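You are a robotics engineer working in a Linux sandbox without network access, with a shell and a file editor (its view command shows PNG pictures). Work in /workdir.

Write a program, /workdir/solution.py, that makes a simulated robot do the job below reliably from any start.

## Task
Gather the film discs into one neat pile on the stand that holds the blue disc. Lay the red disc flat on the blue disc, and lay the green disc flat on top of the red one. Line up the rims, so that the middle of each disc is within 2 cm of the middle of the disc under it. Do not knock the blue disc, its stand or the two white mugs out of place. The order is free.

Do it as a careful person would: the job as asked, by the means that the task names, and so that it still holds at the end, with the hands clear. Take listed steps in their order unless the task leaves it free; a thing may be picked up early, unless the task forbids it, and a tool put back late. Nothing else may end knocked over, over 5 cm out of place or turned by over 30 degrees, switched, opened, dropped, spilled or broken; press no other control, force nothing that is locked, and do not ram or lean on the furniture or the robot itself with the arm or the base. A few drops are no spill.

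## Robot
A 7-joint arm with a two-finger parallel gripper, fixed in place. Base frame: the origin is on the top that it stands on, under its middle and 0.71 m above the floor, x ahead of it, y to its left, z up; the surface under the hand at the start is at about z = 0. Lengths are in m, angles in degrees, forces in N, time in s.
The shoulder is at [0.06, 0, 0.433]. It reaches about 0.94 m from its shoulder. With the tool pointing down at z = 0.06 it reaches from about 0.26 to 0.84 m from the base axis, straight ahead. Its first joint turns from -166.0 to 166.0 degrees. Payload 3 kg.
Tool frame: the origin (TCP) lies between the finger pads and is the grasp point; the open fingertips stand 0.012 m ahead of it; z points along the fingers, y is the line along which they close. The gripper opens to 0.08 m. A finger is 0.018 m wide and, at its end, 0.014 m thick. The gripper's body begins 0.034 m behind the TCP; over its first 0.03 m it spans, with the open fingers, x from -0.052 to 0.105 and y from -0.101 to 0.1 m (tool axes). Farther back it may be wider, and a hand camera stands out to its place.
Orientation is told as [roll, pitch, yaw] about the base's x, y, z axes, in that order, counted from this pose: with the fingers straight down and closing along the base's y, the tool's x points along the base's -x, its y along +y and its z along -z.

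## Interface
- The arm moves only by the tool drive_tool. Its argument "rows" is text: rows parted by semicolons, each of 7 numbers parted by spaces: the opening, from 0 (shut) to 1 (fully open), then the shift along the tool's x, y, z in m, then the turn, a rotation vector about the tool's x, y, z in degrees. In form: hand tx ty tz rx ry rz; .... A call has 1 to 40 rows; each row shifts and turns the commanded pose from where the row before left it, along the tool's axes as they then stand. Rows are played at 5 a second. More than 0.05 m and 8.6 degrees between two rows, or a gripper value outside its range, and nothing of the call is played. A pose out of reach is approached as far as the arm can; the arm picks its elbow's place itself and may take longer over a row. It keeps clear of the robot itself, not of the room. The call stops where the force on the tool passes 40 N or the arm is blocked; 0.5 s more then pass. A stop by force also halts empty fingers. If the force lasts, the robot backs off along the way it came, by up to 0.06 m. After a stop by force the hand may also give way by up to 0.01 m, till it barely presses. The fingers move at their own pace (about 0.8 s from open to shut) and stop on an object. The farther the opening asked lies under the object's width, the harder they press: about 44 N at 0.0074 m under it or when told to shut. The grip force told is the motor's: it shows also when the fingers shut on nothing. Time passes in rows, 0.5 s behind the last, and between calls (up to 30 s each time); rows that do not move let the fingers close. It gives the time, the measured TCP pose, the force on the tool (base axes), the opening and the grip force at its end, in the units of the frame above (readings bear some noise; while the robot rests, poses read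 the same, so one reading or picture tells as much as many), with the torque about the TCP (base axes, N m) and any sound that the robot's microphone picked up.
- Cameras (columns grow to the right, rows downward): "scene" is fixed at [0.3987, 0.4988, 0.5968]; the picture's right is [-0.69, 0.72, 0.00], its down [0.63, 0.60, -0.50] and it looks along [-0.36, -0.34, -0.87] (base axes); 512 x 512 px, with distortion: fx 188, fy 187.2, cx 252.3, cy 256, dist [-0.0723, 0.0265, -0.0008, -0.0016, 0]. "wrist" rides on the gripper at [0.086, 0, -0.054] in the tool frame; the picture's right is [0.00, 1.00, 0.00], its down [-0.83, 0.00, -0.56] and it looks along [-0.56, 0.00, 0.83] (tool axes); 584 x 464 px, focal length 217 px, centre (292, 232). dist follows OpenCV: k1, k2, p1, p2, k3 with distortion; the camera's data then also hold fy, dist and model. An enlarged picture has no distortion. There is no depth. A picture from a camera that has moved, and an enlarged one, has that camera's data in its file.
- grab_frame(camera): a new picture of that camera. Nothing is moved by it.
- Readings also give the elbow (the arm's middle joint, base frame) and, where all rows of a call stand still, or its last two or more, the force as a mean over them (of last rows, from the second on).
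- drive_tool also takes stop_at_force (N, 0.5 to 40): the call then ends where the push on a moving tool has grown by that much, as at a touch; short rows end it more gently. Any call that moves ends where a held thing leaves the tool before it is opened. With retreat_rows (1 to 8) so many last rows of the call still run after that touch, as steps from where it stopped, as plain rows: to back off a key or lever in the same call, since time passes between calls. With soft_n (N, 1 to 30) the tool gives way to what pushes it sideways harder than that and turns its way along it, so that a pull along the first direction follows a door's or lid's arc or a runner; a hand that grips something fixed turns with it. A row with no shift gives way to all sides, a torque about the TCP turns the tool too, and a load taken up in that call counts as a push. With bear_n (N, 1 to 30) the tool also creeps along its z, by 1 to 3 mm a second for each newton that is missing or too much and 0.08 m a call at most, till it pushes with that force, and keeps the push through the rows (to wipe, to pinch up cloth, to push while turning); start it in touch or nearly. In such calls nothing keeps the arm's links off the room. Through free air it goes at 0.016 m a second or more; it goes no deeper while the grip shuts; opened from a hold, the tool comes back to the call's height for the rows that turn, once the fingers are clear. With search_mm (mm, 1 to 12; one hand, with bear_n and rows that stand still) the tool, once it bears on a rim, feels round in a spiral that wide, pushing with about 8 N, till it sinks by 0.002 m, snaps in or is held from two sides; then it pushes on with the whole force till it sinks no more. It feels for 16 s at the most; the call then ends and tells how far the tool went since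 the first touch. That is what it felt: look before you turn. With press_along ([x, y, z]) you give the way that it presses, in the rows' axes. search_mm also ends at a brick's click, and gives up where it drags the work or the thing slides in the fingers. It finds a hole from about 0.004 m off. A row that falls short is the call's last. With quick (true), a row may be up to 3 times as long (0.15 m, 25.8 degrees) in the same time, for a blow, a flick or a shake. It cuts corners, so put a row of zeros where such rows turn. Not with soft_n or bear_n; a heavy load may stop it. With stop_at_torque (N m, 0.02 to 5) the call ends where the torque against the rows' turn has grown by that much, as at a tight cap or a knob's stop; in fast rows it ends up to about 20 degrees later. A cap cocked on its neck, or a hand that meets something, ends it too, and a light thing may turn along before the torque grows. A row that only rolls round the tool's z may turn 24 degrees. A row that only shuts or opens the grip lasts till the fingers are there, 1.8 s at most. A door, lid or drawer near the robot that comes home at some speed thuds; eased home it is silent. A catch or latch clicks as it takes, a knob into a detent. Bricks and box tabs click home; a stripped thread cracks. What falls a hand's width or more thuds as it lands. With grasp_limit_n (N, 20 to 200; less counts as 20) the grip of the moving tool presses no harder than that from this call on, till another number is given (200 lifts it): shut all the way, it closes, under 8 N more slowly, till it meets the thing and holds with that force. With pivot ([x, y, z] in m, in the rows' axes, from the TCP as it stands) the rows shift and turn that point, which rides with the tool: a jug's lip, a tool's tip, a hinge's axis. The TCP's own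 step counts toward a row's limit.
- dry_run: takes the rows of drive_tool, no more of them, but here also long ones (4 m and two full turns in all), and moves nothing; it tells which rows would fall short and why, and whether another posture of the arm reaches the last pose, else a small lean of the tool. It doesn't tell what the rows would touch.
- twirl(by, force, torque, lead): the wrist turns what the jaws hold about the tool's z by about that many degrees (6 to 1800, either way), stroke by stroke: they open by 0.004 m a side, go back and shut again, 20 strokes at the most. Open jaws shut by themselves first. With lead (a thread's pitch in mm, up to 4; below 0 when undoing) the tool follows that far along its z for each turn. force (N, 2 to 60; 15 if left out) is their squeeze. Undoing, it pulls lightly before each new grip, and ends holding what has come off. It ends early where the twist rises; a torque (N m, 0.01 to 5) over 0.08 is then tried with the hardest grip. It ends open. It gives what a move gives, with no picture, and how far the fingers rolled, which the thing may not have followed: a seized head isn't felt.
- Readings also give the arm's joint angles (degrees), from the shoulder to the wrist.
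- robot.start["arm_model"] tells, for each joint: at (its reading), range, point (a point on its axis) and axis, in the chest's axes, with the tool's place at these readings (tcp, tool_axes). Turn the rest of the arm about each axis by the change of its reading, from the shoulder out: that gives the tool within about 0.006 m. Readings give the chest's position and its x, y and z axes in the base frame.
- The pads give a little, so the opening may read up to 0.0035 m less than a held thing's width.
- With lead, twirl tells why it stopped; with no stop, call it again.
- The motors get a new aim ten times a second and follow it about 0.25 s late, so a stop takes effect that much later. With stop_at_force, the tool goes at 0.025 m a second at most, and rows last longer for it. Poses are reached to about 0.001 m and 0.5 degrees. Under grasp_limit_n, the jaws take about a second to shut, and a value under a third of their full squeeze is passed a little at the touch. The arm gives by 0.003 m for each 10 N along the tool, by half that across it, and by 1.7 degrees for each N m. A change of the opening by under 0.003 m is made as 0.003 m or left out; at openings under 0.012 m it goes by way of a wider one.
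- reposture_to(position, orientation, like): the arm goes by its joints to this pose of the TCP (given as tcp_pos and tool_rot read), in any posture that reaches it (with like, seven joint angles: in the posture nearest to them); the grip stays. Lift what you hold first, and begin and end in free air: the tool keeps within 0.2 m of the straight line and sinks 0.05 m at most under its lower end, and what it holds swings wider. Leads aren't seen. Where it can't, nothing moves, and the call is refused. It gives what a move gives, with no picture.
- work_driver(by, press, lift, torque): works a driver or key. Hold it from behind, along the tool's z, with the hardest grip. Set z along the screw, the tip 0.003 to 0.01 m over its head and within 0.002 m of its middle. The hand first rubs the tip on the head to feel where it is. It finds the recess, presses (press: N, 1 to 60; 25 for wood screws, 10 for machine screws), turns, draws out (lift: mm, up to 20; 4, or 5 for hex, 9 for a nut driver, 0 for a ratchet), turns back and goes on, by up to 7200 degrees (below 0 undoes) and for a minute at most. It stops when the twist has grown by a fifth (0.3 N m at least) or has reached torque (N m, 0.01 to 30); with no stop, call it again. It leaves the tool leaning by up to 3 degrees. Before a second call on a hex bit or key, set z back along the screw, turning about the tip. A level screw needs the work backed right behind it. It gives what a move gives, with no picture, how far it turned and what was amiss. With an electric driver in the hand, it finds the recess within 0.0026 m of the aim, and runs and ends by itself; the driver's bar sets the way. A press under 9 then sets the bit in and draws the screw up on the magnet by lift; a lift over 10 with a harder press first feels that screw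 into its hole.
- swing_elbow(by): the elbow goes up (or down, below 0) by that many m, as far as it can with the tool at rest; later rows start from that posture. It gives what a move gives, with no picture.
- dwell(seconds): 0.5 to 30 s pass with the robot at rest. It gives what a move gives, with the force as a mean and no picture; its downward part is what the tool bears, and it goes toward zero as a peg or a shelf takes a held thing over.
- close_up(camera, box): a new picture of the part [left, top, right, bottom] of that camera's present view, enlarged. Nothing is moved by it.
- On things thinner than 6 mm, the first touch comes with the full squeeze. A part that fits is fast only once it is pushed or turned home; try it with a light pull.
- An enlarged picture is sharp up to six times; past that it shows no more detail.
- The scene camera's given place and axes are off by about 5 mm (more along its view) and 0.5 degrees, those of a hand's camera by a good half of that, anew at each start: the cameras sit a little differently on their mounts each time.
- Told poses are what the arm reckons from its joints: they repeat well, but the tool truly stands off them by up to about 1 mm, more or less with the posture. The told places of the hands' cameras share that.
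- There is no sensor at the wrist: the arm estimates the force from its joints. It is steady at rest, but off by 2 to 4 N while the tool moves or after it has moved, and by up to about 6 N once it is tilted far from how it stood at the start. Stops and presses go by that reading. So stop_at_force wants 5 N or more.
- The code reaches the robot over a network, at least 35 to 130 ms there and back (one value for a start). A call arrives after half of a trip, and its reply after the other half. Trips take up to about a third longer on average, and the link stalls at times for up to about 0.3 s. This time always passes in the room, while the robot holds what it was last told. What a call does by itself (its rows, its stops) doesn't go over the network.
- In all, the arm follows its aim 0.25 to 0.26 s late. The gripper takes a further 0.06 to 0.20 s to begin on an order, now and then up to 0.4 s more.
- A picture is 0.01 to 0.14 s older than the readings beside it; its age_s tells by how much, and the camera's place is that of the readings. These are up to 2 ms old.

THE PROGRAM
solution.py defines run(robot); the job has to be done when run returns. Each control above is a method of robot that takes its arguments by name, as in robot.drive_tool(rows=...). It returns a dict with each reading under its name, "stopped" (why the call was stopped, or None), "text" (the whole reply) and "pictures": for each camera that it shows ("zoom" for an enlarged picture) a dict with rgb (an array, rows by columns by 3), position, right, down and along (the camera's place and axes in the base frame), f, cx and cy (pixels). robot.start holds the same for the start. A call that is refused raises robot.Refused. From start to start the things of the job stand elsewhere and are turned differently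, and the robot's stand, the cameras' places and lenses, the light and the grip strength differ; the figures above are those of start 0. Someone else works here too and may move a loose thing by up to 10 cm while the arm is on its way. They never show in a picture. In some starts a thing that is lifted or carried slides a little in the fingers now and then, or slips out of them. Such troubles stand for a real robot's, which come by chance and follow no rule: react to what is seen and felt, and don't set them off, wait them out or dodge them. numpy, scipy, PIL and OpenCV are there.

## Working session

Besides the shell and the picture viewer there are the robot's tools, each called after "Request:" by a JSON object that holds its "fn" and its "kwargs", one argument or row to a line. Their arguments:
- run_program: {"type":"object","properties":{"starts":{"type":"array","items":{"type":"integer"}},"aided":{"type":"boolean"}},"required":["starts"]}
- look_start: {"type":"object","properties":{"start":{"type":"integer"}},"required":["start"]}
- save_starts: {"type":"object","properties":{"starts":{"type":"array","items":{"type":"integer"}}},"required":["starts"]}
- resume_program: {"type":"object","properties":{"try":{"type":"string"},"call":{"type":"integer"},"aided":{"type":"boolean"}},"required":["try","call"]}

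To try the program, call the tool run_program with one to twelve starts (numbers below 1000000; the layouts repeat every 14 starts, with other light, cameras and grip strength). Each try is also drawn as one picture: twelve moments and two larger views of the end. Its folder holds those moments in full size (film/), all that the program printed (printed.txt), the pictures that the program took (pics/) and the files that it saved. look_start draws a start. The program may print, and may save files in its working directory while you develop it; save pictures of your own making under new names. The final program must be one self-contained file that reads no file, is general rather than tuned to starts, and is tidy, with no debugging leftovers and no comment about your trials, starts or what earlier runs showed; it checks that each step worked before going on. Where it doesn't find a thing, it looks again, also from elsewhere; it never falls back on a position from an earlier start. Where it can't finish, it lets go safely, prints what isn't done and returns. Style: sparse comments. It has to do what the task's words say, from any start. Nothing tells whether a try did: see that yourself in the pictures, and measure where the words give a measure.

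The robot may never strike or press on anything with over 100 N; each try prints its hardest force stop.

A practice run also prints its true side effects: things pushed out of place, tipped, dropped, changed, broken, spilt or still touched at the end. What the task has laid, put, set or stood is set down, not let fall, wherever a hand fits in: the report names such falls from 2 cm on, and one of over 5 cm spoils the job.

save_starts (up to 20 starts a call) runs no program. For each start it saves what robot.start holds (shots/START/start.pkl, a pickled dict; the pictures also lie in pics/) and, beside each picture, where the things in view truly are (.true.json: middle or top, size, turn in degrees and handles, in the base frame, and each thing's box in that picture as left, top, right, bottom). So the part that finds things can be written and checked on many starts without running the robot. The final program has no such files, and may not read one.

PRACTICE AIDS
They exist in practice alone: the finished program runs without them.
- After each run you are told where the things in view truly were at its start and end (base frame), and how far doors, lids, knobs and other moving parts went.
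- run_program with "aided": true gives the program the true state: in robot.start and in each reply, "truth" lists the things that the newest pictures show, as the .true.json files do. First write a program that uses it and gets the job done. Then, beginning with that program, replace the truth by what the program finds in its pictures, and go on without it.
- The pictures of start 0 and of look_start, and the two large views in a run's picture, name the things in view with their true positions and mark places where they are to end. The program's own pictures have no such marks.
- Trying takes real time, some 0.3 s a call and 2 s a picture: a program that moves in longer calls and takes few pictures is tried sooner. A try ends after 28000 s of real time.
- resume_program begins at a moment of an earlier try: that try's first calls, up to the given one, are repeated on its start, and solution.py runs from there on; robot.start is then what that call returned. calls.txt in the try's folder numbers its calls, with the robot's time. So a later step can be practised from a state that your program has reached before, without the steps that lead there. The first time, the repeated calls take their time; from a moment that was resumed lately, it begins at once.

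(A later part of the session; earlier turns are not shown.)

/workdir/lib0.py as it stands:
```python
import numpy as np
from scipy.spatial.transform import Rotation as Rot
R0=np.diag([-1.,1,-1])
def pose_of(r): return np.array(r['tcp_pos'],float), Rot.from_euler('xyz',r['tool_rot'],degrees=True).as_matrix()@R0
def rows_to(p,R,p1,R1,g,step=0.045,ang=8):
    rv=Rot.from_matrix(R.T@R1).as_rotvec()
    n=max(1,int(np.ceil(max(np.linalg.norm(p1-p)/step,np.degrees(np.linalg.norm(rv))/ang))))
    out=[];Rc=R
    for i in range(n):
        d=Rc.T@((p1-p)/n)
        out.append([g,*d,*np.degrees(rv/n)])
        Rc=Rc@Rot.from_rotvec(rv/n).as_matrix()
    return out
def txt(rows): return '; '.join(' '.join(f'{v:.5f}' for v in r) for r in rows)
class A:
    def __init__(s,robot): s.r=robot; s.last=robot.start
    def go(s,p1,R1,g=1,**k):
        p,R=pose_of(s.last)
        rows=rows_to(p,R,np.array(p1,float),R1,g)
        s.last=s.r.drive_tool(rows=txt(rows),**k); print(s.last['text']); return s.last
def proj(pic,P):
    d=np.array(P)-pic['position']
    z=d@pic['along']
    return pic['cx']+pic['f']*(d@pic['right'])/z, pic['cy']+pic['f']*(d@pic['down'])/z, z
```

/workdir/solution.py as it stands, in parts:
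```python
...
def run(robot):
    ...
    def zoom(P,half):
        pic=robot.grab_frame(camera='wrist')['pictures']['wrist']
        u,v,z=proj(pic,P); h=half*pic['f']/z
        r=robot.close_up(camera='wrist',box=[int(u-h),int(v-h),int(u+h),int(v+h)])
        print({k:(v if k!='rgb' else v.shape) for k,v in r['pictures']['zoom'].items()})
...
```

```bash
cd /workdir; ls runs/002_start0 runs/002_start0/*/; cat runs/002_start0/calls.txt; head -c 2500 runs/002_start0/printed.txt
cat > mont.py <<'E'
import sys
from PIL import Image
out=sys.argv[1]; cols=int(sys.argv[2]); fs=sys.argv[3:]
ims=[Image.open(f).convert('RGB') for f in fs]
w=max(i.width for i in ims);h=max(i.height for i in ims)
m=Image.new('RGB',(w*cols,h*((len(ims)+cols-1)//cols)))
for k,i in enumerate(ims): m.paste(i,((k%cols)*w,(k//cols)*h))
m.save(out)
E
python mont.py m.png 2 runs/002_start0/pics/*zoom*.png
```

```text
runs/002_start0:
calls.txt
film
film.png
pics
printed.txt
solution.py

runs/002_start0/film/:
00_0s.png
01_0s.png
02_0s.png
03_6s.png
04_6s.png
05_6s.png
06_6s.png
07_6s.png
08_6s.png
09_8s.png
10_8s.png
11_8s.png

runs/002_start0/pics/:
000_scene.json
000_scene.png
000_wrist.json
000_wrist.png
002_wrist.json
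002_wrist.png
003_zoom.json
003_zoom.png
004_wrist.json
004_wrist.png
005_zoom.json
005_zoom.png
008_wrist.json
008_wrist.png
009_zoom.json
009_zoom.png
010_wrist.json
010_wrist.png
011_zoom.json
011_zoom.png
013_wrist.json
013_wrist.png
1 3.6 s drive_tool
2 3.7 s grab_frame
3 3.8 s close_up
4 4.0 s grab_frame
5 4.1 s close_up
6 6.2 s drive_tool
7 6.3 s grab_frame
8 6.5 s close_up
9 6.6 s grab_frame
10 6.7 s close_up
11 7.9 s drive_tool
12 8.0 s grab_frame
[{'name': 'film disc', 'centre': [0.039, 0.535, 0.096], 'size': [0.12, 0.114, 0.002], 'yaw': -45.0, 'tilt': 0, 'foot_top_z': [0.095, 0.097]}, {'name': 'film disc', 'centre': [0.438, 0.552, 0.023], 'size': [0.12, 0.114, 0.002], 'yaw': -45.0, 'tilt': 0, 'foot_top_z': [0.022, 0.024]}, {'name': 'film disc', 'centre': [0.516, 0.262, 0.096], 'size': [0.12, 0.114, 0.002], 'yaw': -45.0, 'tilt': 0, 'foot_top_z': [0.095, 0.097]}, {'name': 'mug', 'centre': [0.052, 0.547, 0.048], 'size': [0.116, 0.078, 0.095], 'yaw': 45.0, 'tilt': 0, 'foot_top_z': [0.0, 0.095], 'handles': [[0.09, 0.585, 0.056]]}]
clock: 3.6
tcp_pos: [0.4385, 0.5661, 0.1071]
tool_rot: [-0.9, 31.7, 41.2]
force: [0.1, -1.0, -0.2]
torque: [-0.13, 0.02, -0.07]
grip_width: 0.08
grasp_force: 0.1
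joint angles: [53.3, 82.9, 3.5, 28.2, 2.7, 99.9, 12.9]
elbow: [0.25, 0.2619, 0.3902]
out of reach, approached as far as the arm can: row 12 (row 12: the arm is stretched; short by 0.037 m and 4.0 degrees)
joints allow a turn about the tool's z of: [110.0, -220.0]
chest position: [0.0001, 0.0001, 0.4329]
chest axes: [[1.0, 0.0, 0.0], [0.0, 1.0, 0.0], [0.0, 0.0, 1.0]]
{'position': array([0.4037, 0.5367, 0.1986]), 'right': array([-0.6652,  0.7466, -0.0136]), 'down': array([0.7455, 0.665 , 0.0432]), 'along': array([ 0.0414,  0.0186, -0.999 ]), 'f': 514.3, 'cx': 319.2, 'cy': 151.5, 'age_s': 0.049, 'rgb': (464, 584, 3)}
{'position': array([0.4037, 0.5367, 0.1986]), 'right': array([-0.6651,  0.7467, -0.0135]), 'down': array([0.7456, 0.665 , 0.0434]), 'along': array([ 0.0415,  0.0188, -0.999 ]), 'f': 1625.8, 'cx': 378.1, 'cy': -22.5, 'age_s': 0.032, 'rgb': (464, 584, 3)}
clock: 6.2
tcp_pos: [0.3682, 0.4814, 0.053]
tool_rot: [-0.2, -0.3, 45.0]
force: [0.5, -0.8, 0.2]
torque: [-0.04, 0.12, 0.01]
grip_width: 0.08
grasp_force: 0.0
joint angles: [56.5, 45.2, 0.7, 116.3, -2.4, 18.3, 14.2]
elbow: [0.215, 0.2361, 0.597]
joints allow a turn about the tool's z of: [140.0, -260.0]
chest position: [0.0001, 0.0001, 0.4329]
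chest axes: [[1.0, 0.0, 0.0], [0.0, 1.0, 0.0], [0.0, 0.0, 1.0]]
{'position': array([0.3067, 0.4201, 0.1068]), 'right': array([-0.7083,  0.7059, -0.0037]), 'down': array([0.5812, 0.586 , 0.5647]), 'along': array([ 0.4008,  0.3978, -0.8254]), 'f': 504.0, 'cx': 292.0, 'cy': -74.2, 'age_s': 0.039, 'rgb': (464, 584, 3)}
{'position': array([0.3067, 0.4202, 0.1068]), 'right': array([-0.7083,  0.7059, -0.0037]), 'down': array([0.5813, 0.5862, 0.5643]), 'along': array([ 0.4005,  0.3975, -0.8256]), 'f': 1625.8, 'cx': 292.0, 'cy'
```

View /workdir/m.png

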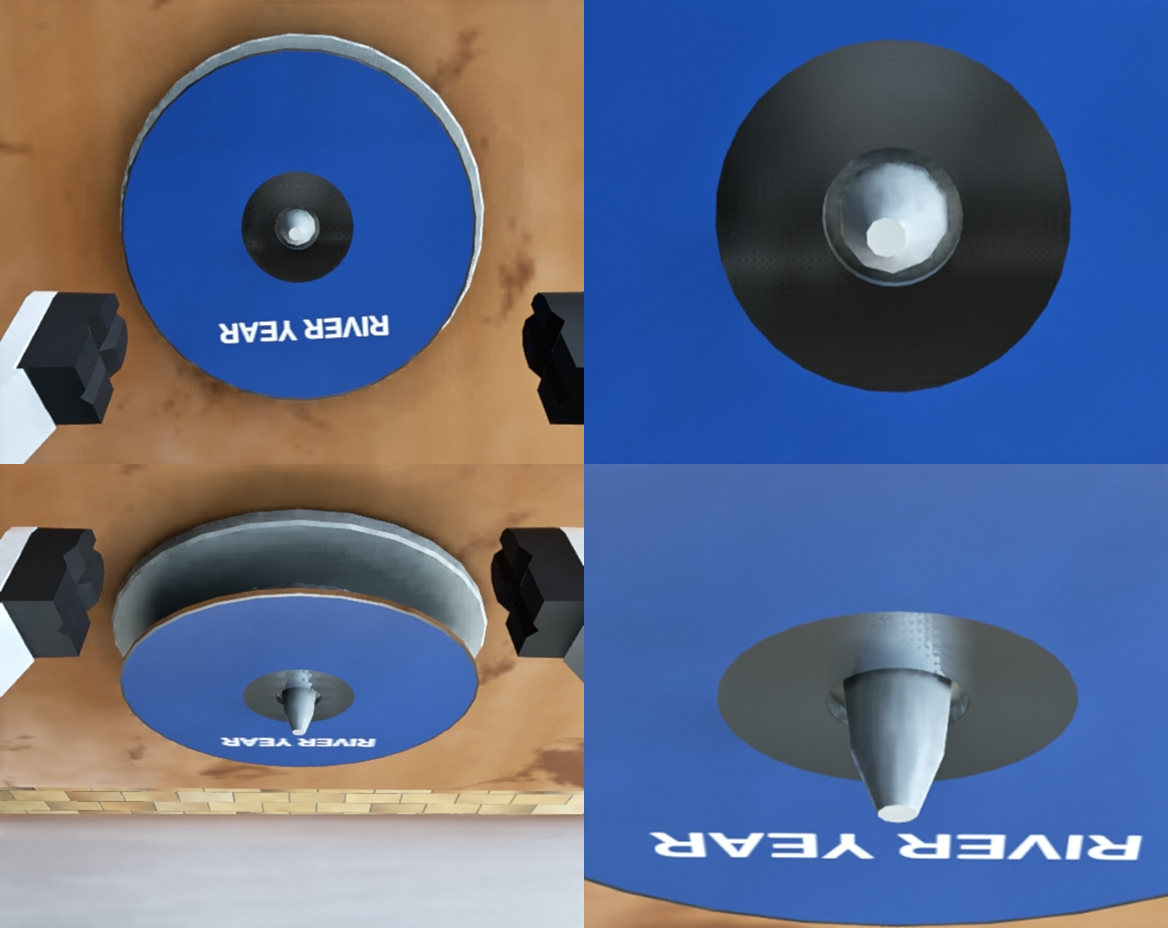

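```bash
cd /workdir; cat > kin.py <<'E'
import numpy as np,pickle
from scipy.spatial.transform import Rotation as Rot
def rod(a,t):
    K=np.array([[0,-a[2],a[1]],[a[2],0,-a[0]],[-a[1],a[0],0]])
    return np.eye(3)+np.sin(t)*K+(1-np.cos(t))*K@K
class Kin:
    def __init__(s,st):
        m=st['arm_model']; c=np.array(st['chest position'])
        s.q0=np.radians(m['at']); s.lim=np.radians(m['range'])
        s.P=np.array(m['point'])+c; s.A=np.array(m['axis']); s.A/=np.linalg.norm(s.A,axis=1)[:,None]
        s.tcp=np.array(m['tcp'])+c; s.T=np.array(m['tool_axes']).T
    def fk(s,q):
        R=np.eye(3);t=np.zeros(3);P=[];A=[]
        for i in range(7):
            P.append(R@s.P[i]+t);A.append(R@s.A[i])
            Ri=rod(s.A[i],q[i]-s.q0[i]); t=t+R@(s.P[i]-Ri@s.P[i]); R=R@Ri
        return R@s.tcp+t,R@s.T,np.array(P),np.array(A)
    def ik(s,p,R,q,it=60):
        q=q.copy()
        for _ in range(it):
            pc,Rc,P,A=s.fk(q)
            e=np.r_[p-pc,0.3*Rot.from_matrix(R@Rc.T).as_rotvec()]
            if np.linalg.norm(e)<2e-4: return q
            J=np.vstack([np.cross(A,pc-P).T,0.3*A.T])
            d=J.T@np.linalg.solve(J@J.T+1e-4*np.eye(6),e)
            d*=min(1,0.4/np.abs(d).max())
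            q=np.clip(q+d,s.lim[:,0],s.lim[:,1])
        return None
def frame(psi,phi,sg):
    psi,phi=np.radians([psi,phi]); a=np.array([np.cos(psi),np.sin(psi),0]);Z=np.array([0,0,1.])
    z=a*np.cos(phi)-Z*np.sin(phi); y=sg*(a*np.sin(phi)+Z*np.cos(phi))
    return np.array([np.cross(y,z),y,z]).T
if __name__=='__main__':
    np.set_printoptions(precision=3,suppress=True,linewidth=200)
    k=Kin(pickle.load(open('shots/0/start.pkl','rb')))
    rng=np.random.default_rng(0)
    for name,c,phi,dz in(('red5',[0.061,0.485,0.096],20,0.035),('red10',[0.036,0.812,0.096],20,0.035),('green',[0.516,0.262,0.096],20,0.035),('blue',[0.438,0.552,0.024],32,0.06),('blue',[0.438,0.552,0.024],55,0.03),('blue7',[0.473,0.658,0.024],32,0.06)):
        for psi in(-30,0,20,45,70,90,120):
            for sg in(1,-1):
                R=frame(psi,phi,sg); a=np.array([np.cos(np.radians(psi)),np.sin(np.radians(psi)),0])
                p=np.array(c)-0.05*a+[0,0,dz]
                best=None
                for t in range(25):
                    q=rng.uniform(k.lim[:,0],k.lim[:,1]); q[0]=np.arctan2(p[1],p[0])+rng.normal()*0.6;q[1]=rng.uniform(0,1.2);q[2]=rng.normal()*0.6
                    q=k.ik(p,R,q,40)
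                    if q is None: continue
                    m=np.degrees(np.minimum(q-k.lim[:,0],k.lim[:,1]-q).min()); P=k.fk(q)[2]
                    sc=min(m,(P[4,2]-0.07)*500,(P[3,2]-0.2)*300)
                    if best is None or sc>best[0]: best=(sc,m,np.degrees(q).round(),P[4],P[3])
                print(name,phi,psi,sg,None if best is None else '%.0f %.0f %s W%s E%s'%best)
E
time python kin.py
```

```text
red5 20 -30 1 43 43 [ 111.   56.   -2.   88.  -36.   98. -113.] W[-0.144  0.563  0.278] E[-0.05   0.288  0.541]
red5 20 -30 -1 43 43 [110.  56.  -1.  88. -37.  98.  67.] W[-0.144  0.564  0.278] E[-0.047  0.289  0.541]
red5 20 0 1 54 54 [ 110.   44.    6.  113.  -62.   84. -109.] W[-0.155  0.456  0.28 ] E[-0.042  0.261  0.601]
red5 20 0 -1 49 49 [115.  44.   1. 113. -60.  81.  70.] W[-0.155  0.454  0.279] E[-0.057  0.254  0.602]
red5 20 20 1 47 47 [  91.   41.   25.  127.  -89.   87. -104.] W[-0.134  0.392  0.282] E[0.02  0.265 0.62 ]
red5 20 20 -1 44 44 [113.  38.   3. 128. -80.  74.  75.] W[-0.134  0.39   0.282] E[-0.046  0.236  0.632]
red5 20 45 1 32 32 [ 123.   32.   -8.  142. -107.   64.  -95.] W[-0.086  0.328  0.284] E[-0.059  0.206  0.657]
red5 20 45 -1 31 31 [ 102.   32.   11.  143. -112.   73.   82.] W[-0.083  0.325  0.284] E[-0.004  0.229  0.657]
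red5 20 70 1 21 21 [ 123.   30.  -15.  152. -143.   67.  -83.] W[-0.023  0.287  0.284] E[-0.046  0.202  0.667]
red5 20 70 -1 20 20 [ 116.   29.   -9.  153. -144.   69.   95.] W[-0.019  0.286  0.284] E[-0.027  0.208  0.669]
red5 20 90 1 None
red5 20 90 -1 2 2 [ 18.  52.  47. 155. 162.  67.  49.] W[0.119 0.263 0.264] E[0.311 0.143 0.585]
red5 20 120 1 27 27 [ 37.  35.  28. 147. 125.  56. -98.] W[0.18  0.305 0.284] E[0.227 0.177 0.652]
red5 20 120 -1 27 27 [ 30.  38.  35. 147. 124.  52.  79.] W[0.183 0.307 0.283] E[0.251 0.163 0.642]
red10 20 -30 1 None
red10 20 -30 -1 None
red10 20 0 1 None
red10 20 0 -1 None
red10 20 20 1 8 8 [ 106.   91.    8.   28.  -81.   81. -153.] W[-0.154  0.659  0.239] E[-0.037  0.3    0.347]
red10 20 20 -1 9 9 [108.  90.  -2.  28. -71.  79.  26.] W[-0.154  0.659  0.239] E[-0.038  0.3    0.349]
red10 20 45 1 36 36 [ 102.   63.    1.   77. -102.   55. -132.] W[-0.079  0.613  0.263] E[-0.009  0.311  0.504]
red10 20 45 -1 36 36 [110.  63. -11.  77. -94.  49.  49.] W[-0.08   0.614  0.264] E[-0.036  0.305  0.502]
red10 20 70 1 32 32 [ 117.   61.  -26.   85. -132.   28.  -99.] W[-0.024  0.605  0.283] E[-0.051  0.294  0.521]
red10 20 70 -1 30 30 [ 111.   58.  -18.   86. -134.   32.   76.] W[-0.018  0.602  0.282] E[-0.027  0.299  0.531]
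red10 20 90 1 None
red10 20 90 -1 None
red10 20 120 1 40 40 [ 72.  59.  17.  85. 121.  35. -67.] W[0.115 0.607 0.278] E[0.133 0.304 0.527]
red10 20 120 -1 11 11 [42. 88. 69. 80. 91.  1. 95.] W[0.137 0.622 0.284] E[0.246 0.268 0.412]
green 20 -30 1 46 46 [  63.   38.   -9.  128.  -88.   64. -105.] W[0.318 0.349 0.282] E[0.191 0.224 0.632]
green 20 -30 -1 46 46 [  28.   41.   25.  128. -100.   83.   73.] W[0.317 0.348 0.281] E[0.277 0.156 0.621]
green 20 0 1 35 35 [ 102.   50.  -48.  139. -124.   38.  -72.] W[0.3   0.289 0.281] E[0.063 0.284 0.594]
green 20 0 -1 28 28 [  64.   33.  -15.  142. -129.   60.   91.] W[0.302 0.264 0.284] E[0.184 0.205 0.655]
green 20 20 1 4 4 [  56.   31.  -16.  149. -160.   66.  -82.] W[0.31  0.2   0.284] E[0.208 0.179 0.662]
green 20 20 -1 7 7 [  77.   37.  -32.  148. -157.   62.  108.] W[0.304 0.214 0.28 ] E[0.159 0.228 0.645]
green 20 45 1 15 15 [ -23.   39.   35.  146.  149.   57. -109.] W[0.383 0.09  0.28 ] E[ 0.308 -0.055  0.638]
green 20 45 -1 15 15 [-22.  38.  34. 146. 149.  58.  72.] W[0.382 0.09  0.281] E[ 0.308 -0.05   0.64 ]
green 20 70 1 37 37 [-19.  38.  27. 137. 111.  52. -88.] W[0.44  0.061 0.284] E[ 0.309 -0.047  0.639]
green 20 70 -1 24 24 [ -5.  34.  13. 138. 114.  60.  95.] W[0.436 0.063 0.284] E[ 0.305 -0.001  0.649]
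green 20 90 1 46 46 [  6.  38.   0. 128.  91.  69. -75.] W[0.492 0.047 0.282] E[0.317 0.027 0.633]
green 20 90 -1 13 13 [  9.  38.  -3. 128.  92.  71. 106.] W[0.492 0.046 0.281] E[0.316 0.037 0.632]
green 20 120 1 51 51 [  3.  48.   3. 106.  58.  81. -65.] W[0.592 0.055 0.277] E[0.349 0.021 0.583]
green 20 120 -1 11 11 [ 38.  57. -36. 104.  82. 104. 108.] W[0.6   0.061 0.28 ] E[0.328 0.145 0.551]
blue 32 -30 1 35 35 [  70.   64.    4.   77.  -63.   75. -129.] W[0.246 0.598 0.252] E[0.164 0.303 0.497]
blue 32 -30 -1 35 35 [ 72.  64.   1.  77. -61.  73.  50.] W[0.246 0.598 0.251] E[0.157 0.305 0.497]
blue 32 0 1 48 48 [  68.   51.    1.  103.  -93.   53. -121.] W[0.252 0.506 0.257] E[0.17  0.277 0.566]
blue 32 0 -1 48 48 [ 70.  51.  -1. 103. -92.  52.  59.] W[0.252 0.506 0.258] E[0.164 0.28  0.566]
blue 32 20 1 48 48 [  87.   51.  -24.  109. -115.   31. -103.] W[0.276 0.471 0.266] E[0.108 0.291 0.573]
blue 32 20 -1 45 45 [  82.   49.  -18.  109. -116.   34.   74.] W[0.276 0.468 0.266] E[0.126 0.285 0.579]
blue 32 45 1 1 1 [  72.   46.  -13.  114. -163.   36.  -87.] W[0.308 0.429 0.268] E[0.166 0.263 0.595]
blue 32 45 -1 2 2 [  60.   45.   -1.  115. -162.   38.   84.] W[0.318 0.418 0.268] E[0.204 0.241 0.599]
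blue 32 70 1 8 8 [ 44.  45.   7. 114. 156.  37. -86.] W[0.371 0.386 0.268] E[0.255 0.205 0.597]
blue 32 70 -1 8 8 [ 48.  45.   4. 115. 156.  38.  97.] W[0.366 0.387 0.268] E[0.244 0.214 0.598]
blue 32 90 1 43 43 [ 40.  47.   7. 111. 121.  40. -71.] W[0.41  0.371 0.264] E[0.274 0.192 0.587]
blue 32 90 -1 19 19 [ 20.  53.  29. 109. 116.  27. 100.] W[0.423 0.372 0.267] E[0.325 0.137 0.566]
blue 32 120 1 45 45 [ 44.  54.  -4.  97.  84.  60. -56.] W[0.489 0.365 0.255] E[0.284 0.206 0.551]
blue 32 120 -1 None
blue 55 -30 1 39 39 [  65.   60.    1.   84.  -48.   52. -138.] W[0.302 0.556 0.258] E[0.189 0.287 0.521]
blue 55 -30 -1 39 39 [ 77.  60. -13.  86. -33.  46.  36.] W[0.293 0.553 0.253] E[0.149 0.302 0.519]
blue 55 0 1 47 47 [  64.   52.   -2.  101.  -74.   30. -140.] W[0.315 0.484 0.256] E[0.194 0.269 0.561]
blue 55 0 -1 47 47 [ 62.  52.   1. 101. -76.  32.  40.] W[0.316 0.485 0.256] E[0.202 0.265 0.561]
blue 55 20 1 45 45 [  37.   54.   23.  106. -109.   35. -142.] W[0.345 0.444 0.255] E[0.281 0.204 0.559]
blue 55 20 -1 48 48 [  55.   51.    3.  104. -101.   22.   43.] W[0.347 0.45  0.258] E[0.227 0.245 0.57 ]
blue 55 45 1 31 31 [   5.   68.   47.  110. -133.   36. -170.] W[0.389 0.38  0.232] E[0.367 0.09  0.497]
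blue 55 45 -1 31 31 [  32.   54.   21.  105. -133.   18.   34.] W[0.399 0.41  0.252] E[0.299 0.184 0.558]
blue 55 70 1 35 35 [ 91.  58. -33. 107. 129.  28. -25.] W[0.316 0.449 0.245] E[0.103 0.305 0.542]
blue 55 70 -1 27 27 [  13.   64.   34.  100. -137.    7.   -2.] W[0.462 0.361 0.222] E[0.357 0.113 0.508]
blue 55 90 1 49 49 [ 57.  50.  -4. 105. 103.  22. -43.] W[0.373 0.432 0.258] E[0.224 0.247 0.57 ]
blue 55 90 -1 23 23 [  14.   63.   28.  111.  -43.  -10. -112.] W[0.406 0.316 0.177] E[0.355 0.116 0.511]
blue 55 120 1 45 45 [ 44.  54.   4.  98.  62.  35. -39.] W[0.44  0.41  0.255] E[0.276 0.214 0.553]
blue 55 120 -1 29 29 [   4.   70.   43.  102.  -16.   20. -171.] W[0.452 0.353 0.216] E[0.373 0.078 0.485]
blue7 32 -30 1 None
blue7 32 -30 -1 None
blue7 32 0 1 33 33 [  70.   66.   -0.   74.  -82.   53. -138.] W[0.279 0.592 0.243] E[0.171 0.303 0.486]
blue7 32 0 -1 33 33 [ 67.  66.   4.  74. -85.  55.  42.] W[0.279 0.592 0.244] E[0.18  0.299 0.486]
blue7 32 20 1 40 40 [  63.   59.    2.   87. -110.   40. -129.] W[0.314 0.541 0.251] E[0.199 0.282 0.523]
blue7 32 20 -1 40 40 [  60.   59.    7.   87. -112.   43.   50.] W[0.314 0.539 0.251] E[0.21  0.276 0.523]
blue7 32 45 1 12 12 [  60.   57.   -0.   89. -152.   26. -108.] W[0.364 0.511 0.265] E[0.218 0.267 0.536]
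blue7 32 45 -1 13 13 [  52.   57.    8.   90. -151.   28.   65.] W[0.37  0.502 0.261] E[0.241 0.252 0.535]
blue7 32 70 1 11 11 [ 66.  57. -10.  90. 153.  29. -64.] W[0.373 0.499 0.261] E[0.2   0.277 0.535]
blue7 32 70 -1 11 11 [ 55.  57.   2.  89. 153.  25. 106.] W[0.389 0.496 0.265] E[0.235 0.256 0.536]
blue7 32 90 1 41 41 [ 52.  58.  -0.  88. 117.  36. -55.] W[0.422 0.47  0.254] E[0.25  0.248 0.529]
blue7 32 90 -1 10 10 [   5.   89.   58.   97.   -2.  -10. -175.] W[0.385 0.428 0.187] E[0.37  0.096 0.396]
blue7 32 120 1 31 31 [ 46.  68.  -1.  70.  78.  58. -40.] W[0.512 0.455 0.242] E[0.287 0.232 0.473]
blue7 32 120 -1 14 14 [  10.   85.   53.   75.    8.   35. -195.] W[0.506 0.431 0.213] E[0.362 0.122 0.409]
real	0m15.730s
user	0m15.646s
sys	0m0.048s
```

View /workdir/runs/002_start0/film.png

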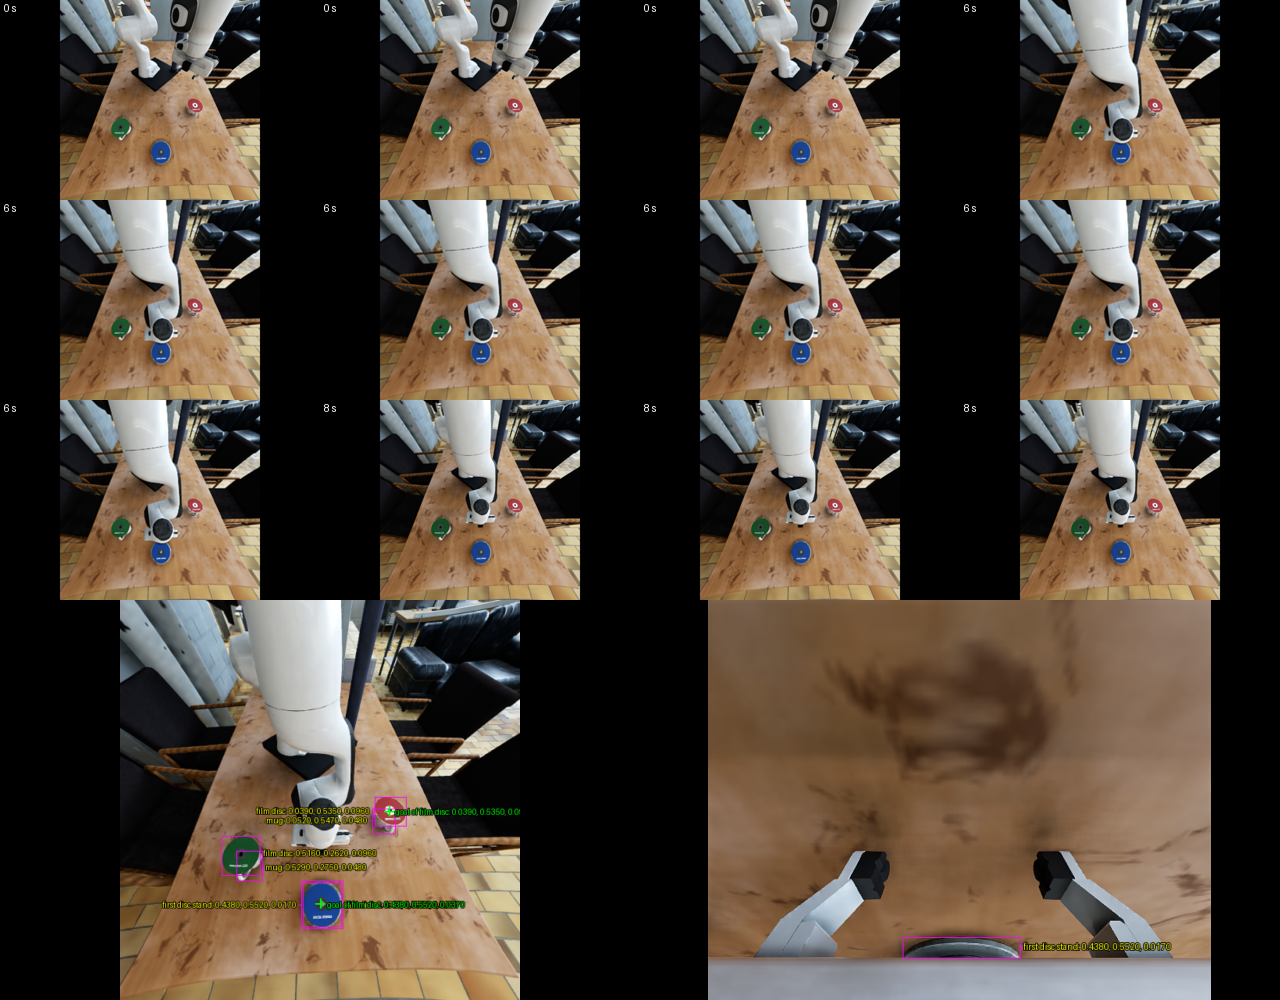

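```bash
cd /workdir; cat > lib1.py <<'E'
np.set_printoptions(precision=4,suppress=True,linewidth=200)
Z=np.array([0,0,1.])
def hd(psi): return np.array([np.cos(np.radians(psi)),np.sin(np.radians(psi)),0])
def rpy(R): return [float(v) for v in Rot.from_matrix(R@R0.T).as_euler('xyz',degrees=True)]
class B:
    def __init__(s,robot): s.r=robot; s.last=robot.start; s.k=Kin(robot.start); s.g=1
    def rep(s,tag,p1=None,R1=None):
        L=s.last;p,R=pose_of(L)
        e='' if p1 is None else 'err %s %s'%((p-p1)*1000,np.degrees(Rot.from_matrix(R@R1.T).as_rotvec()).round(2))
        extra=[l for l in L['text'].split('\n') if l.split(':')[0] not in('clock','tcp_pos','tool_rot','force','torque','grip_width','grasp_force','joint angles','elbow','chest position','chest axes',"joints allow a turn about the tool's z of")]
        print(tag,L['clock'],p,e,'w',L['grip_width'],L['grasp_force'],'F',L['force'],'q',L['joint angles'],L['stopped'],extra)
    def path(s,poses,tag='',step=0.04,ang=7,**k):
        p,R=pose_of(s.last);rows=[]
        for p1,R1,g in poses:
            rows+=rows_to(p,R,np.array(p1,float),R1,g,step,ang); p,R=p1,R1; s.g=g
        s.last=s.r.drive_tool(rows=txt(rows),**k); s.rep(tag,p,R); return s.last
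    def go(s,p,R,tag='',g=None,**k): return s.path([(p,R,s.g if g is None else g)],tag,**k)
    def grip(s,w,n=1):
        s.g=w/0.08
        s.last=s.r.drive_tool(rows=txt([[s.g,0,0,0,0,0,0]]*n)); s.rep('grip')
    def repost(s,p,R,seed):
        q=s.k.ik(p,R,np.radians(seed)); print('like',np.degrees(q))
        s.last=s.r.reposture_to(position=[float(v) for v in p],orientation=rpy(R),like=[float(v) for v in np.degrees(q)]); s.rep('repost',p,R)
    def zoom(s,cam,P,half):
        if cam=='scene': pic=s.r.start['pictures']['scene']
        else: pic=s.r.grab_frame(camera=cam)['pictures'][cam]
        u,v,z=proj(pic,P); h=half*pic['f']/z; H,W=pic['rgb'].shape[:2]
        r=s.r.close_up(camera=cam,box=[max(0,int(u-h)),max(0,int(v-h)),min(W,int(u+h)),min(H,int(v+h))])
        return r
    def truth(s,P,cam='scene',half=0.12):
        r=s.zoom(cam,P,half)
        for t in r['truth']:
            if np.linalg.norm(np.array(t['centre'])-P)<0.15: print('      ',t['name'],t['centre'],'yaw',t['yaw'],'tilt',t['tilt'],t['foot_top_z'])
E
cat > exp.py <<'E'
def run(robot):
    a=B(robot)
    C=np.array([0.039,0.535,0.096]); S=np.array([0.438,0.552,0.024])
    r=robot.close_up(camera='wrist',box=[120,270,240,370])
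    sg=1; psi=35; phi=9; rg=0.058
    R=frame(psi,phi,sg); h=hd(psi)
    F=C+0.057*h
    pg=F-R[:,2]*(0.057+rg)+0.001*Z
    a.repost(pg-0.06*h+0.1*Z,R,[110,36,0,135,-100,70,-100])
    a.go(pg-0.05*h,R,'pre',g=0.06/0.08)
    a.truth(C,'wrist',0.09)
    a.go(pg,R,'in',step=0.015)
    a.truth(C,'wrist',0.09)
    a.grip(0.03);a.truth(C,'wrist',0.09)
    a.grip(0.0,3);a.truth(C,'wrist',0.09)
    a.go(pg+0.08*Z,R,'lift',step=0.02);a.truth(C+0.08*Z,'wrist',0.09);a.truth(C+0.08*Z)
    psi=10; h=hd(psi); th=30
    R=frame(psi,th,sg)
    F=S+0.056*h+0.002*Z
    pp=F-R[:,2]*(0.06+rg)
    a.go(pp+0.12*Z,R,'over');a.truth(S+0.1*Z)
    a.go(pp+0.02*Z,R,'near',step=0.02);a.truth(S,'wrist',0.09)
    a.go(pp,R,'down',step=0.005);a.truth(S,'wrist',0.09)
    d=0.072-rg
    for w in(0.02,0.04):
        a.grip(w);a.truth(S,'wrist',0.09)
    def at(al,phi,w,d,x0):
        E=S+0.12*np.sin(np.radians(al))*Z+h*(x0-0.12*np.cos(np.radians(al)))
        R=frame(psi,phi,sg)
        return E+(d-0.012)*R[:,2]+sg*R[:,1]*w/2,R
    a.go(*at(19,40,0.04,d,0.057),'rot',step=0.003,ang=2);a.truth(S,'wrist',0.09)
    a.go(*at(19,45,0.04,d,0.057),'rot',step=0.003,ang=2);a.truth(S,'wrist',0.09)
    a.grip(0.07);a.truth(S,'wrist',0.09)
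    for dd,al in((d,12),(d-0.004,10),(d-0.008,7),(d-0.012,5),(d-0.016,4),(d-0.024,4)):
        a.go(*at(al,45,0.07,dd,0.06),'low',step=0.002,ang=2);a.truth(S,'wrist',0.09)
    p,R=pose_of(a.last)
    a.go(p-0.03*h+0.05*Z,R,'away');a.truth(S,'wrist',0.09)
E
mk(){ cat lib0.py; sed -n '1,/^if __name__/p' kin.py | grep -v '^if __name__'; cat lib1.py exp.py; }; mk > solution.py; declare -f mk > mk.sh
```

```text
(no output)
```

Request:
{"fn": "run_program", "kwargs": {
  "starts": [0],
  "aided": true
}}

```text
start 0: the program crashed; ended at 0 s after 2 calls; force stops 0; side effects: none; picture: runs/003_start0/film.png
truly, at the start (base frame, m): film disc middle [0.039, 0.535, 0.096], turned -45.0 degrees; film disc middle [0.438, 0.552, 0.023], turned -45.0 degrees; film disc middle [0.516, 0.262, 0.096], turned -45.0 degrees; mug middle [0.052, 0.547, 0.048], turned 45.0 degrees
truly, at the end (base frame, m): film disc middle [0.039, 0.535, 0.096], turned -45.0 degrees; film disc middle [0.438, 0.552, 0.023], turned -45.0 degrees; film disc middle [0.516, 0.262, 0.096], turned -45.0 degrees; mug middle [0.052, 0.547, 0.048], turned 45.0 degrees
like [ 120.8638   29.2041    6.6832  132.835   -86.6036   85.0631 -108.0878]
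Traceback (most recent call last):
  File "solution.py", line 98, in run
    a.repost(pg-0.06*h+0.1*Z,R,[110,36,0,135,-100,70,-100])
    ~~~~~~~~^^^^^^^^^^^^^^^^^^^^^^^^^^^^^^^^^^^^^^^^^^^^^^^
  File "solution.py", line 79, in repost
    s.last=s.r.reposture_to(position=[float(v) for v in p],orientation=rpy(R),like=[float(v) for v in np.degrees(q)]); s.rep('repost',p,R)
           ~~~~~~~~~~~~~~~~^^^^^^^^^^^^^^^^^^^^^^^^^^^^^^^^^^^^^^^^^^^^^^^^^^^^^^^^^^^^^^^^^^^^^^^^^^^^^^^^^^^^^^^^^^
Refused: it found no way there; nothing moved
```

```bash
cd /workdir; cat > exp.py <<'E'
def run(robot):
    a=B(robot)
    sg=1; phi=9; rg=0.058
    C=np.array([0.039,0.535,0.096])
    for sg in (1,-1):
      for psi in (10,20,35,45,55):
        R=frame(psi,phi,sg); h=hd(psi)
        pg=C+0.057*h-R[:,2]*(0.057+rg)+0.001*Z
        p,Rc=pose_of(a.last)
        rows=rows_to(p,Rc,pg-0.06*h+0.1*Z,R,1)+rows_to(pg-0.06*h+0.1*Z,R,pg-0.05*h,R,1)
        r=robot.dry_run(rows=txt(rows)); print(sg,psi,len(rows),{k:v for k,v in r.items()})
E
. mk.sh; mk > solution.py
python - <<'E'
import pickle,numpy as np,cv2
from PIL import Image
for s in (0,5,13,6,4):
    pic=pickle.load(open(f'shots/{s}/start.pkl','rb'))['pictures']['scene']
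    # top view of plane z=0.1
    xs,ys=np.meshgrid(np.linspace(-0.4,0.4,400),np.linspace(0.4,-0.4,400))
    P=np.stack([xs,ys,0*xs+0.1],-1).reshape(-1,3)
    Rm=np.array([pic['right'],pic['down'],pic['along']]); Q=(P-pic['position'])@Rm.T
    K=np.array([[pic['f'],0,pic['cx']],[0,pic.get('fy',pic['f']),pic['cy']],[0,0,1]])
    uv=cv2.projectPoints(Q,np.zeros(3),np.zeros(3),K,np.array(pic.get('dist',np.zeros(5))))[0].reshape(400,400,2).astype(np.float32)
    im=cv2.remap(pic['rgb'],uv[...,0],uv[...,1],cv2.INTER_LINEAR)
    im=(255*(im/255.)**0.6).astype(np.uint8)
    im[::50]=[0,255,0];im[:,::50]=[0,255,0]
    Image.fromarray(im).save(f't{s}.png')
E
python mont.py m.png 3 t0.png t5.png t13.png t6.png t4.png runs/003_start0/pics/*zoom.png
```

```text
(no output)
```

Request:
{"fn": "run_program", "kwargs": {
  "starts": [0],
  "aided": true
}}

```text
start 0: the program ran to its end; ended at 1 s after 10 calls; force stops 0; side effects: none; picture: runs/004_start0/film.png
truly, at the start (base frame, m): film disc middle [0.039, 0.535, 0.096], turned -45.0 degrees; film disc middle [0.438, 0.552, 0.023], turned -45.0 degrees; film disc middle [0.516, 0.262, 0.096], turned -45.0 degrees; mug middle [0.052, 0.547, 0.048], turned 45.0 degrees
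truly, at the end (base frame, m): film disc middle [0.039, 0.535, 0.096], turned -45.0 degrees; film disc middle [0.438, 0.552, 0.023], turned -45.0 degrees; film disc middle [0.516, 0.262, 0.096], turned -45.0 degrees; mug middle [0.052, 0.547, 0.048], turned 45.0 degrees
s in reach', 'every row is in reach': '', 'truth': [{'name': 'film disc', 'centre': [0.039, 0.535, 0.096], 'size': [0.12, 0.114, 0.002], 'yaw': -45.0, 'tilt': 0, 'foot_top_z': [0.095, 0.097]}, {'name': 'film disc', 'centre': [0.438, 0.552, 0.023], 'size': [0.12, 0.114, 0.002], 'yaw': -45.0, 'tilt': 0, 'foot_top_z': [0.022, 0.024]}, {'name': 'film disc', 'centre': [0.516, 0.262, 0.096], 'size': [0.12, 0.114, 0.002], 'yaw': -45.0, 'tilt': 0, 'foot_top_z': [0.095, 0.097]}, {'name': 'mug', 'centre': [0.052, 0.547, 0.048], 'size': [0.116, 0.078, 0.095], 'yaw': 45.0, 'tilt': 0, 'foot_top_z': [0.0, 0.095], 'handles': [[0.09, 0.585, 0.056]]}], 'pictures': {}}
-1 45 22 {'stopped': None, 'text': 'every row is in reach', 'every row is in reach': '', 'truth': [{'name': 'film disc', 'centre': [0.039, 0.535, 0.096], 'size': [0.12, 0.114, 0.002], 'yaw': -45.0, 'tilt': 0, 'foot_top_z': [0.095, 0.097]}, {'name': 'film disc', 'centre': [0.438, 0.552, 0.023], 'size': [0.12, 0.114, 0.002], 'yaw': -45.0, 'tilt': 0, 'foot_top_z': [0.022, 0.024]}, {'name': 'film disc', 'centre': [0.516, 0.262, 0.096], 'size': [0.12, 0.114, 0.002], 'yaw': -45.0, 'tilt': 0, 'foot_top_z': [0.095, 0.097]}, {'name': 'mug', 'centre': [0.052, 0.547, 0.048], 'size': [0.116, 0.078, 0.095], 'yaw': 45.0, 'tilt': 0, 'foot_top_z': [0.0, 0.095], 'handles': [[0.09, 0.585, 0.056]]}], 'pictures': {}}
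-1 55 23 {'stopped': None, 'text': "would fall short: row 20 (row 20: the arm would meet the robot's body; short by 0.006 m and 6.0 degrees; no clear posture reaches the last pose from here; it does with the tool turned by [-1.0, -2.0, -15.0] degrees about the base axes)", 'would fall short': "row 20 (row 20: the arm would meet the robot's body; short by 0.006 m and 6.0 degrees; no clear posture reaches the last pose from here; it does with the tool turned by [-1.0, -2.0, -15.0] degrees about the base axes)", 'truth': [{'name': 'film disc', 'centre': [0.039, 0.535, 0.096], 'size': [0.12, 0.114, 0.002], 'yaw': -45.0, 'tilt': 0, 'foot_top_z': [0.095, 0.097]}, {'name': 'film disc', 'centre': [0.438, 0.552, 0.023], 'size': [0.12, 0.114, 0.002], 'yaw': -45.0, 'tilt': 0, 'foot_top_z': [0.022, 0.024]}, {'name': 'film disc', 'centre': [0.516, 0.262, 0.096], 'size': [0.12, 0.114, 0.002], 'yaw': -45.0, 'tilt': 0, 'foot_top_z': [0.095, 0.097]}, {'name': 'mug', 'centre': [0.052, 0.547, 0.048], 'size': [0.116, 0.078, 0.095], 'yaw': 45.0, 'tilt': 0, 'foot_top_z': [0.0, 0.095], 'handles': [[0.09, 0.585, 0.056]]}], 'pictures': {}}
```

View /workdir/m.png

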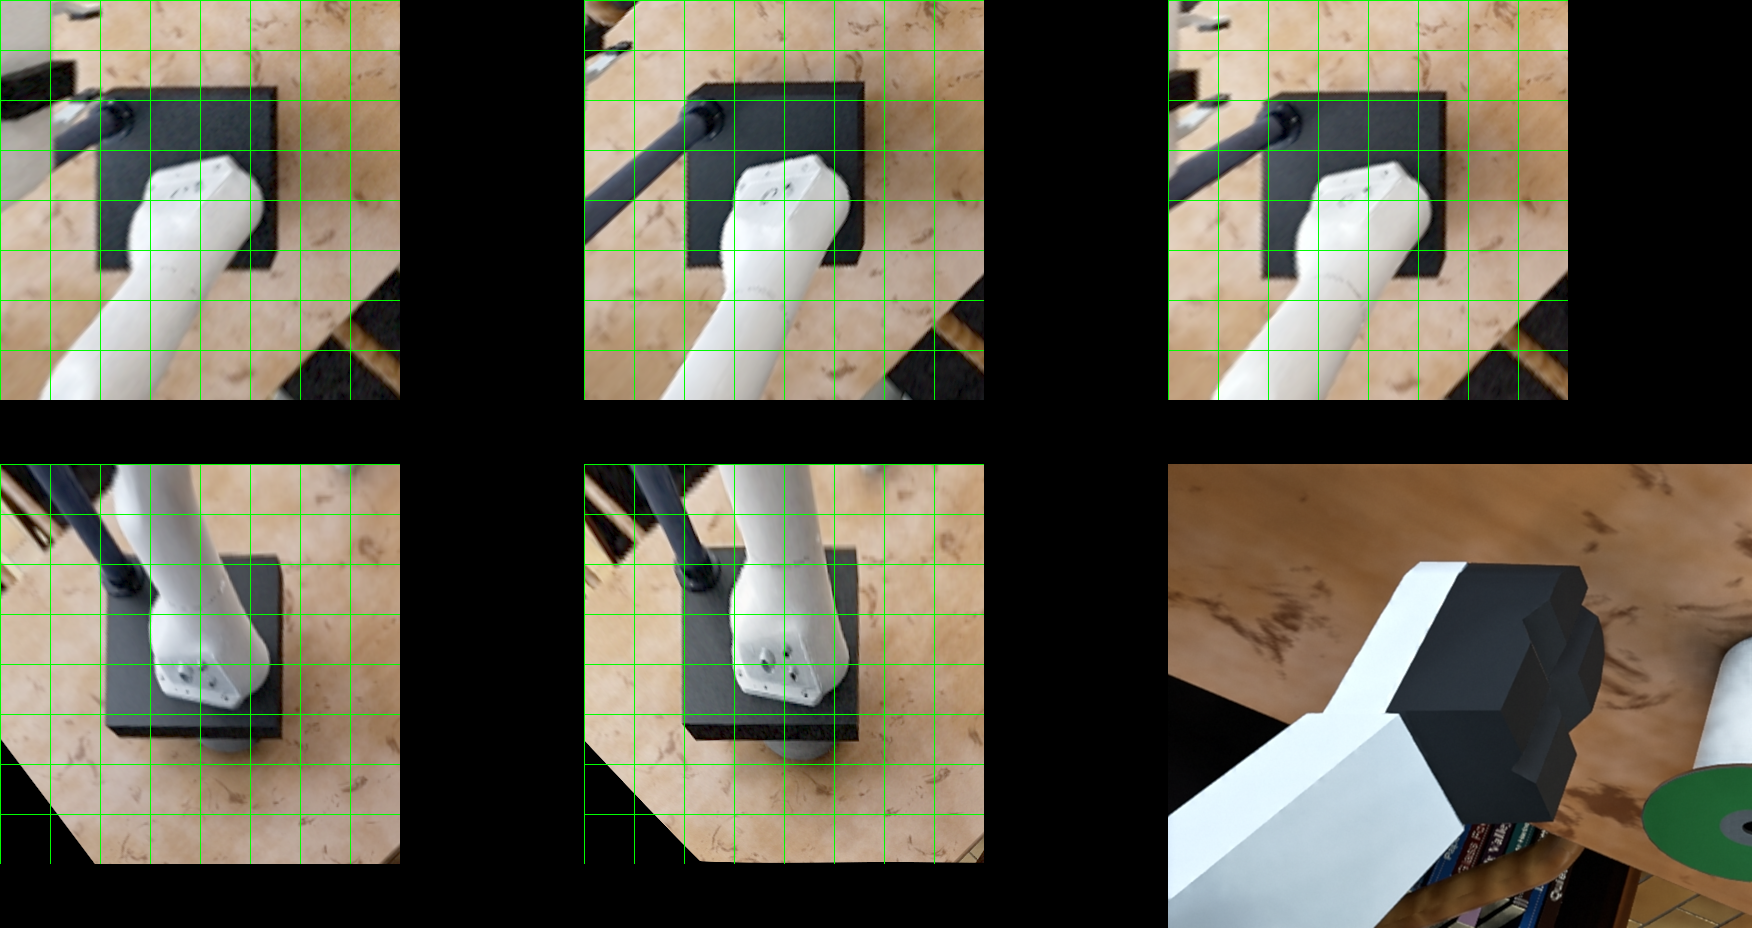

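```bash
cd /workdir; sed -e "s/', '\(every\|would\).*//" -e 's/", .would.*//' runs/004_start0/printed.txt | cut -c1-330
```

```text
1 10 17 {'stopped': None, 'text': "would fall short: row 4, 5, 6, 7, 8, 9, 10, 11, 12, 13, 14, 15, 16, 17 (row 4: the arm would meet the robot's body; short by 0.007 m and 3.0 degrees; another posture of the arm reaches the last pose)
1 20 16 {'stopped': None, 'text': "would fall short: row 4, 5, 6, 7, 8, 9, 10, 11, 12, 13, 14, 15, 16 (row 4: the arm would meet the robot's body; short by 0.007 m and 3.0 degrees; another posture of the arm reaches the last pose)
1 35 15 {'stopped': None, 'text': "would fall short: row 5, 6, 7, 8, 9, 10, 11, 12, 13, 14, 15 (row 5: the arm would meet the robot's body; short by 0.015 m and 8.0 degrees; another posture of the arm reaches the last pose)
1 45 15 {'stopped': None, 'text': "would fall short: row 5, 6, 7, 8, 9, 10, 11, 12, 13, 14, 15 (row 5: the arm would meet the robot's body; short by 0.009 m and 5.0 degrees; another posture of the arm reaches the last pose)
1 55 14 {'stopped': None, 'text': "would fall short: row 5, 6, 7, 8, 9, 10, 11, 12, 13, 14 (row 5: the arm would meet the robot's body; short by 0.005 m and 3.0 degrees; another posture of the arm reaches the last pose)
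-1 10 19 {'stopped': None, 'text': 'every row is in reach
-1 20 20 {'stopped': None, 'text': 'every row is in reach
-1 35 21 {'stopped': None, 'text': 'every row is in reach
-1 45 22 {'stopped': None, 'text': 'every row is in reach
-1 55 23 {'stopped': None, 'text': "would fall short: row 20 (row 20: the arm would meet the robot's body; short by 0.006 m and 6.0 degrees; no clear posture reaches the last pose from here; it does with the tool turned by [-1.0, -2.0, -15.0] degrees about the base axes)
```

```bash
cd /workdir; cat > exp.py <<'E'
def run(robot):
    a=B(robot)
    C=np.array([0.039,0.535,0.096]); S=np.array([0.438,0.552,0.024])
    sg=-1; psi=30; phi=9; rg=0.058
    R=frame(psi,phi,sg); h=hd(psi)
    F=C+0.057*h
    pg=F-R[:,2]*(0.057+rg)+0.001*Z
    a.go(pg-0.05*h+0.1*Z,R,'high')
    a.go(pg-0.05*h,R,'pre',g=0.06/0.08)
    a.truth(C,'wrist',0.09)
    a.go(pg,R,'in',step=0.015)
    a.truth(C,'wrist',0.09)
    a.grip(0.03);a.truth(C,'wrist',0.09)
    a.grip(0.0,3);a.truth(C,'wrist',0.09)
    a.go(pg+0.08*Z,R,'lift',step=0.02);a.truth(C+0.08*Z,'wrist',0.09);a.truth(C+0.08*Z)
    psi=10; h=hd(psi); th=30
    R=frame(psi,th,sg)
    F=S+0.056*h+0.002*Z
    pp=F-R[:,2]*(0.06+rg)
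    a.go(pp+0.12*Z,R,'over');a.truth(S+0.1*Z)
    a.go(pp+0.02*Z,R,'near',step=0.02);a.truth(S,'wrist',0.09)
    a.go(pp,R,'down',step=0.005);a.truth(S,'wrist',0.09)
    d=0.072-rg
    for w in(0.02,0.04):
        a.grip(w);a.truth(S,'wrist',0.09)
    def at(al,phi,w,d,x0):
        E=S+0.12*np.sin(np.radians(al))*Z+h*(x0-0.12*np.cos(np.radians(al)))
        R=frame(psi,phi,sg)
        return E+(d-0.012)*R[:,2]+sg*R[:,1]*w/2,R
    a.go(*at(19,40,0.04,d,0.057),'rot',step=0.003,ang=2);a.truth(S,'wrist',0.09)
    a.go(*at(19,45,0.04,d,0.057),'rot',step=0.003,ang=2);a.truth(S,'wrist',0.09)
    a.grip(0.07);a.truth(S,'wrist',0.09)
    for dd,al in((d,12),(d-0.004,10),(d-0.008,7),(d-0.012,5),(d-0.016,4),(d-0.024,4)):
        a.go(*at(al,45,0.07,dd,0.06),'low',step=0.002,ang=2);a.truth(S,'wrist',0.09)
    p,R=pose_of(a.last)
    a.go(p-0.03*h+0.05*Z,R,'away');a.truth(S,'wrist',0.09)
E
. mk.sh; mk > solution.py
```

```text
(no output)
```

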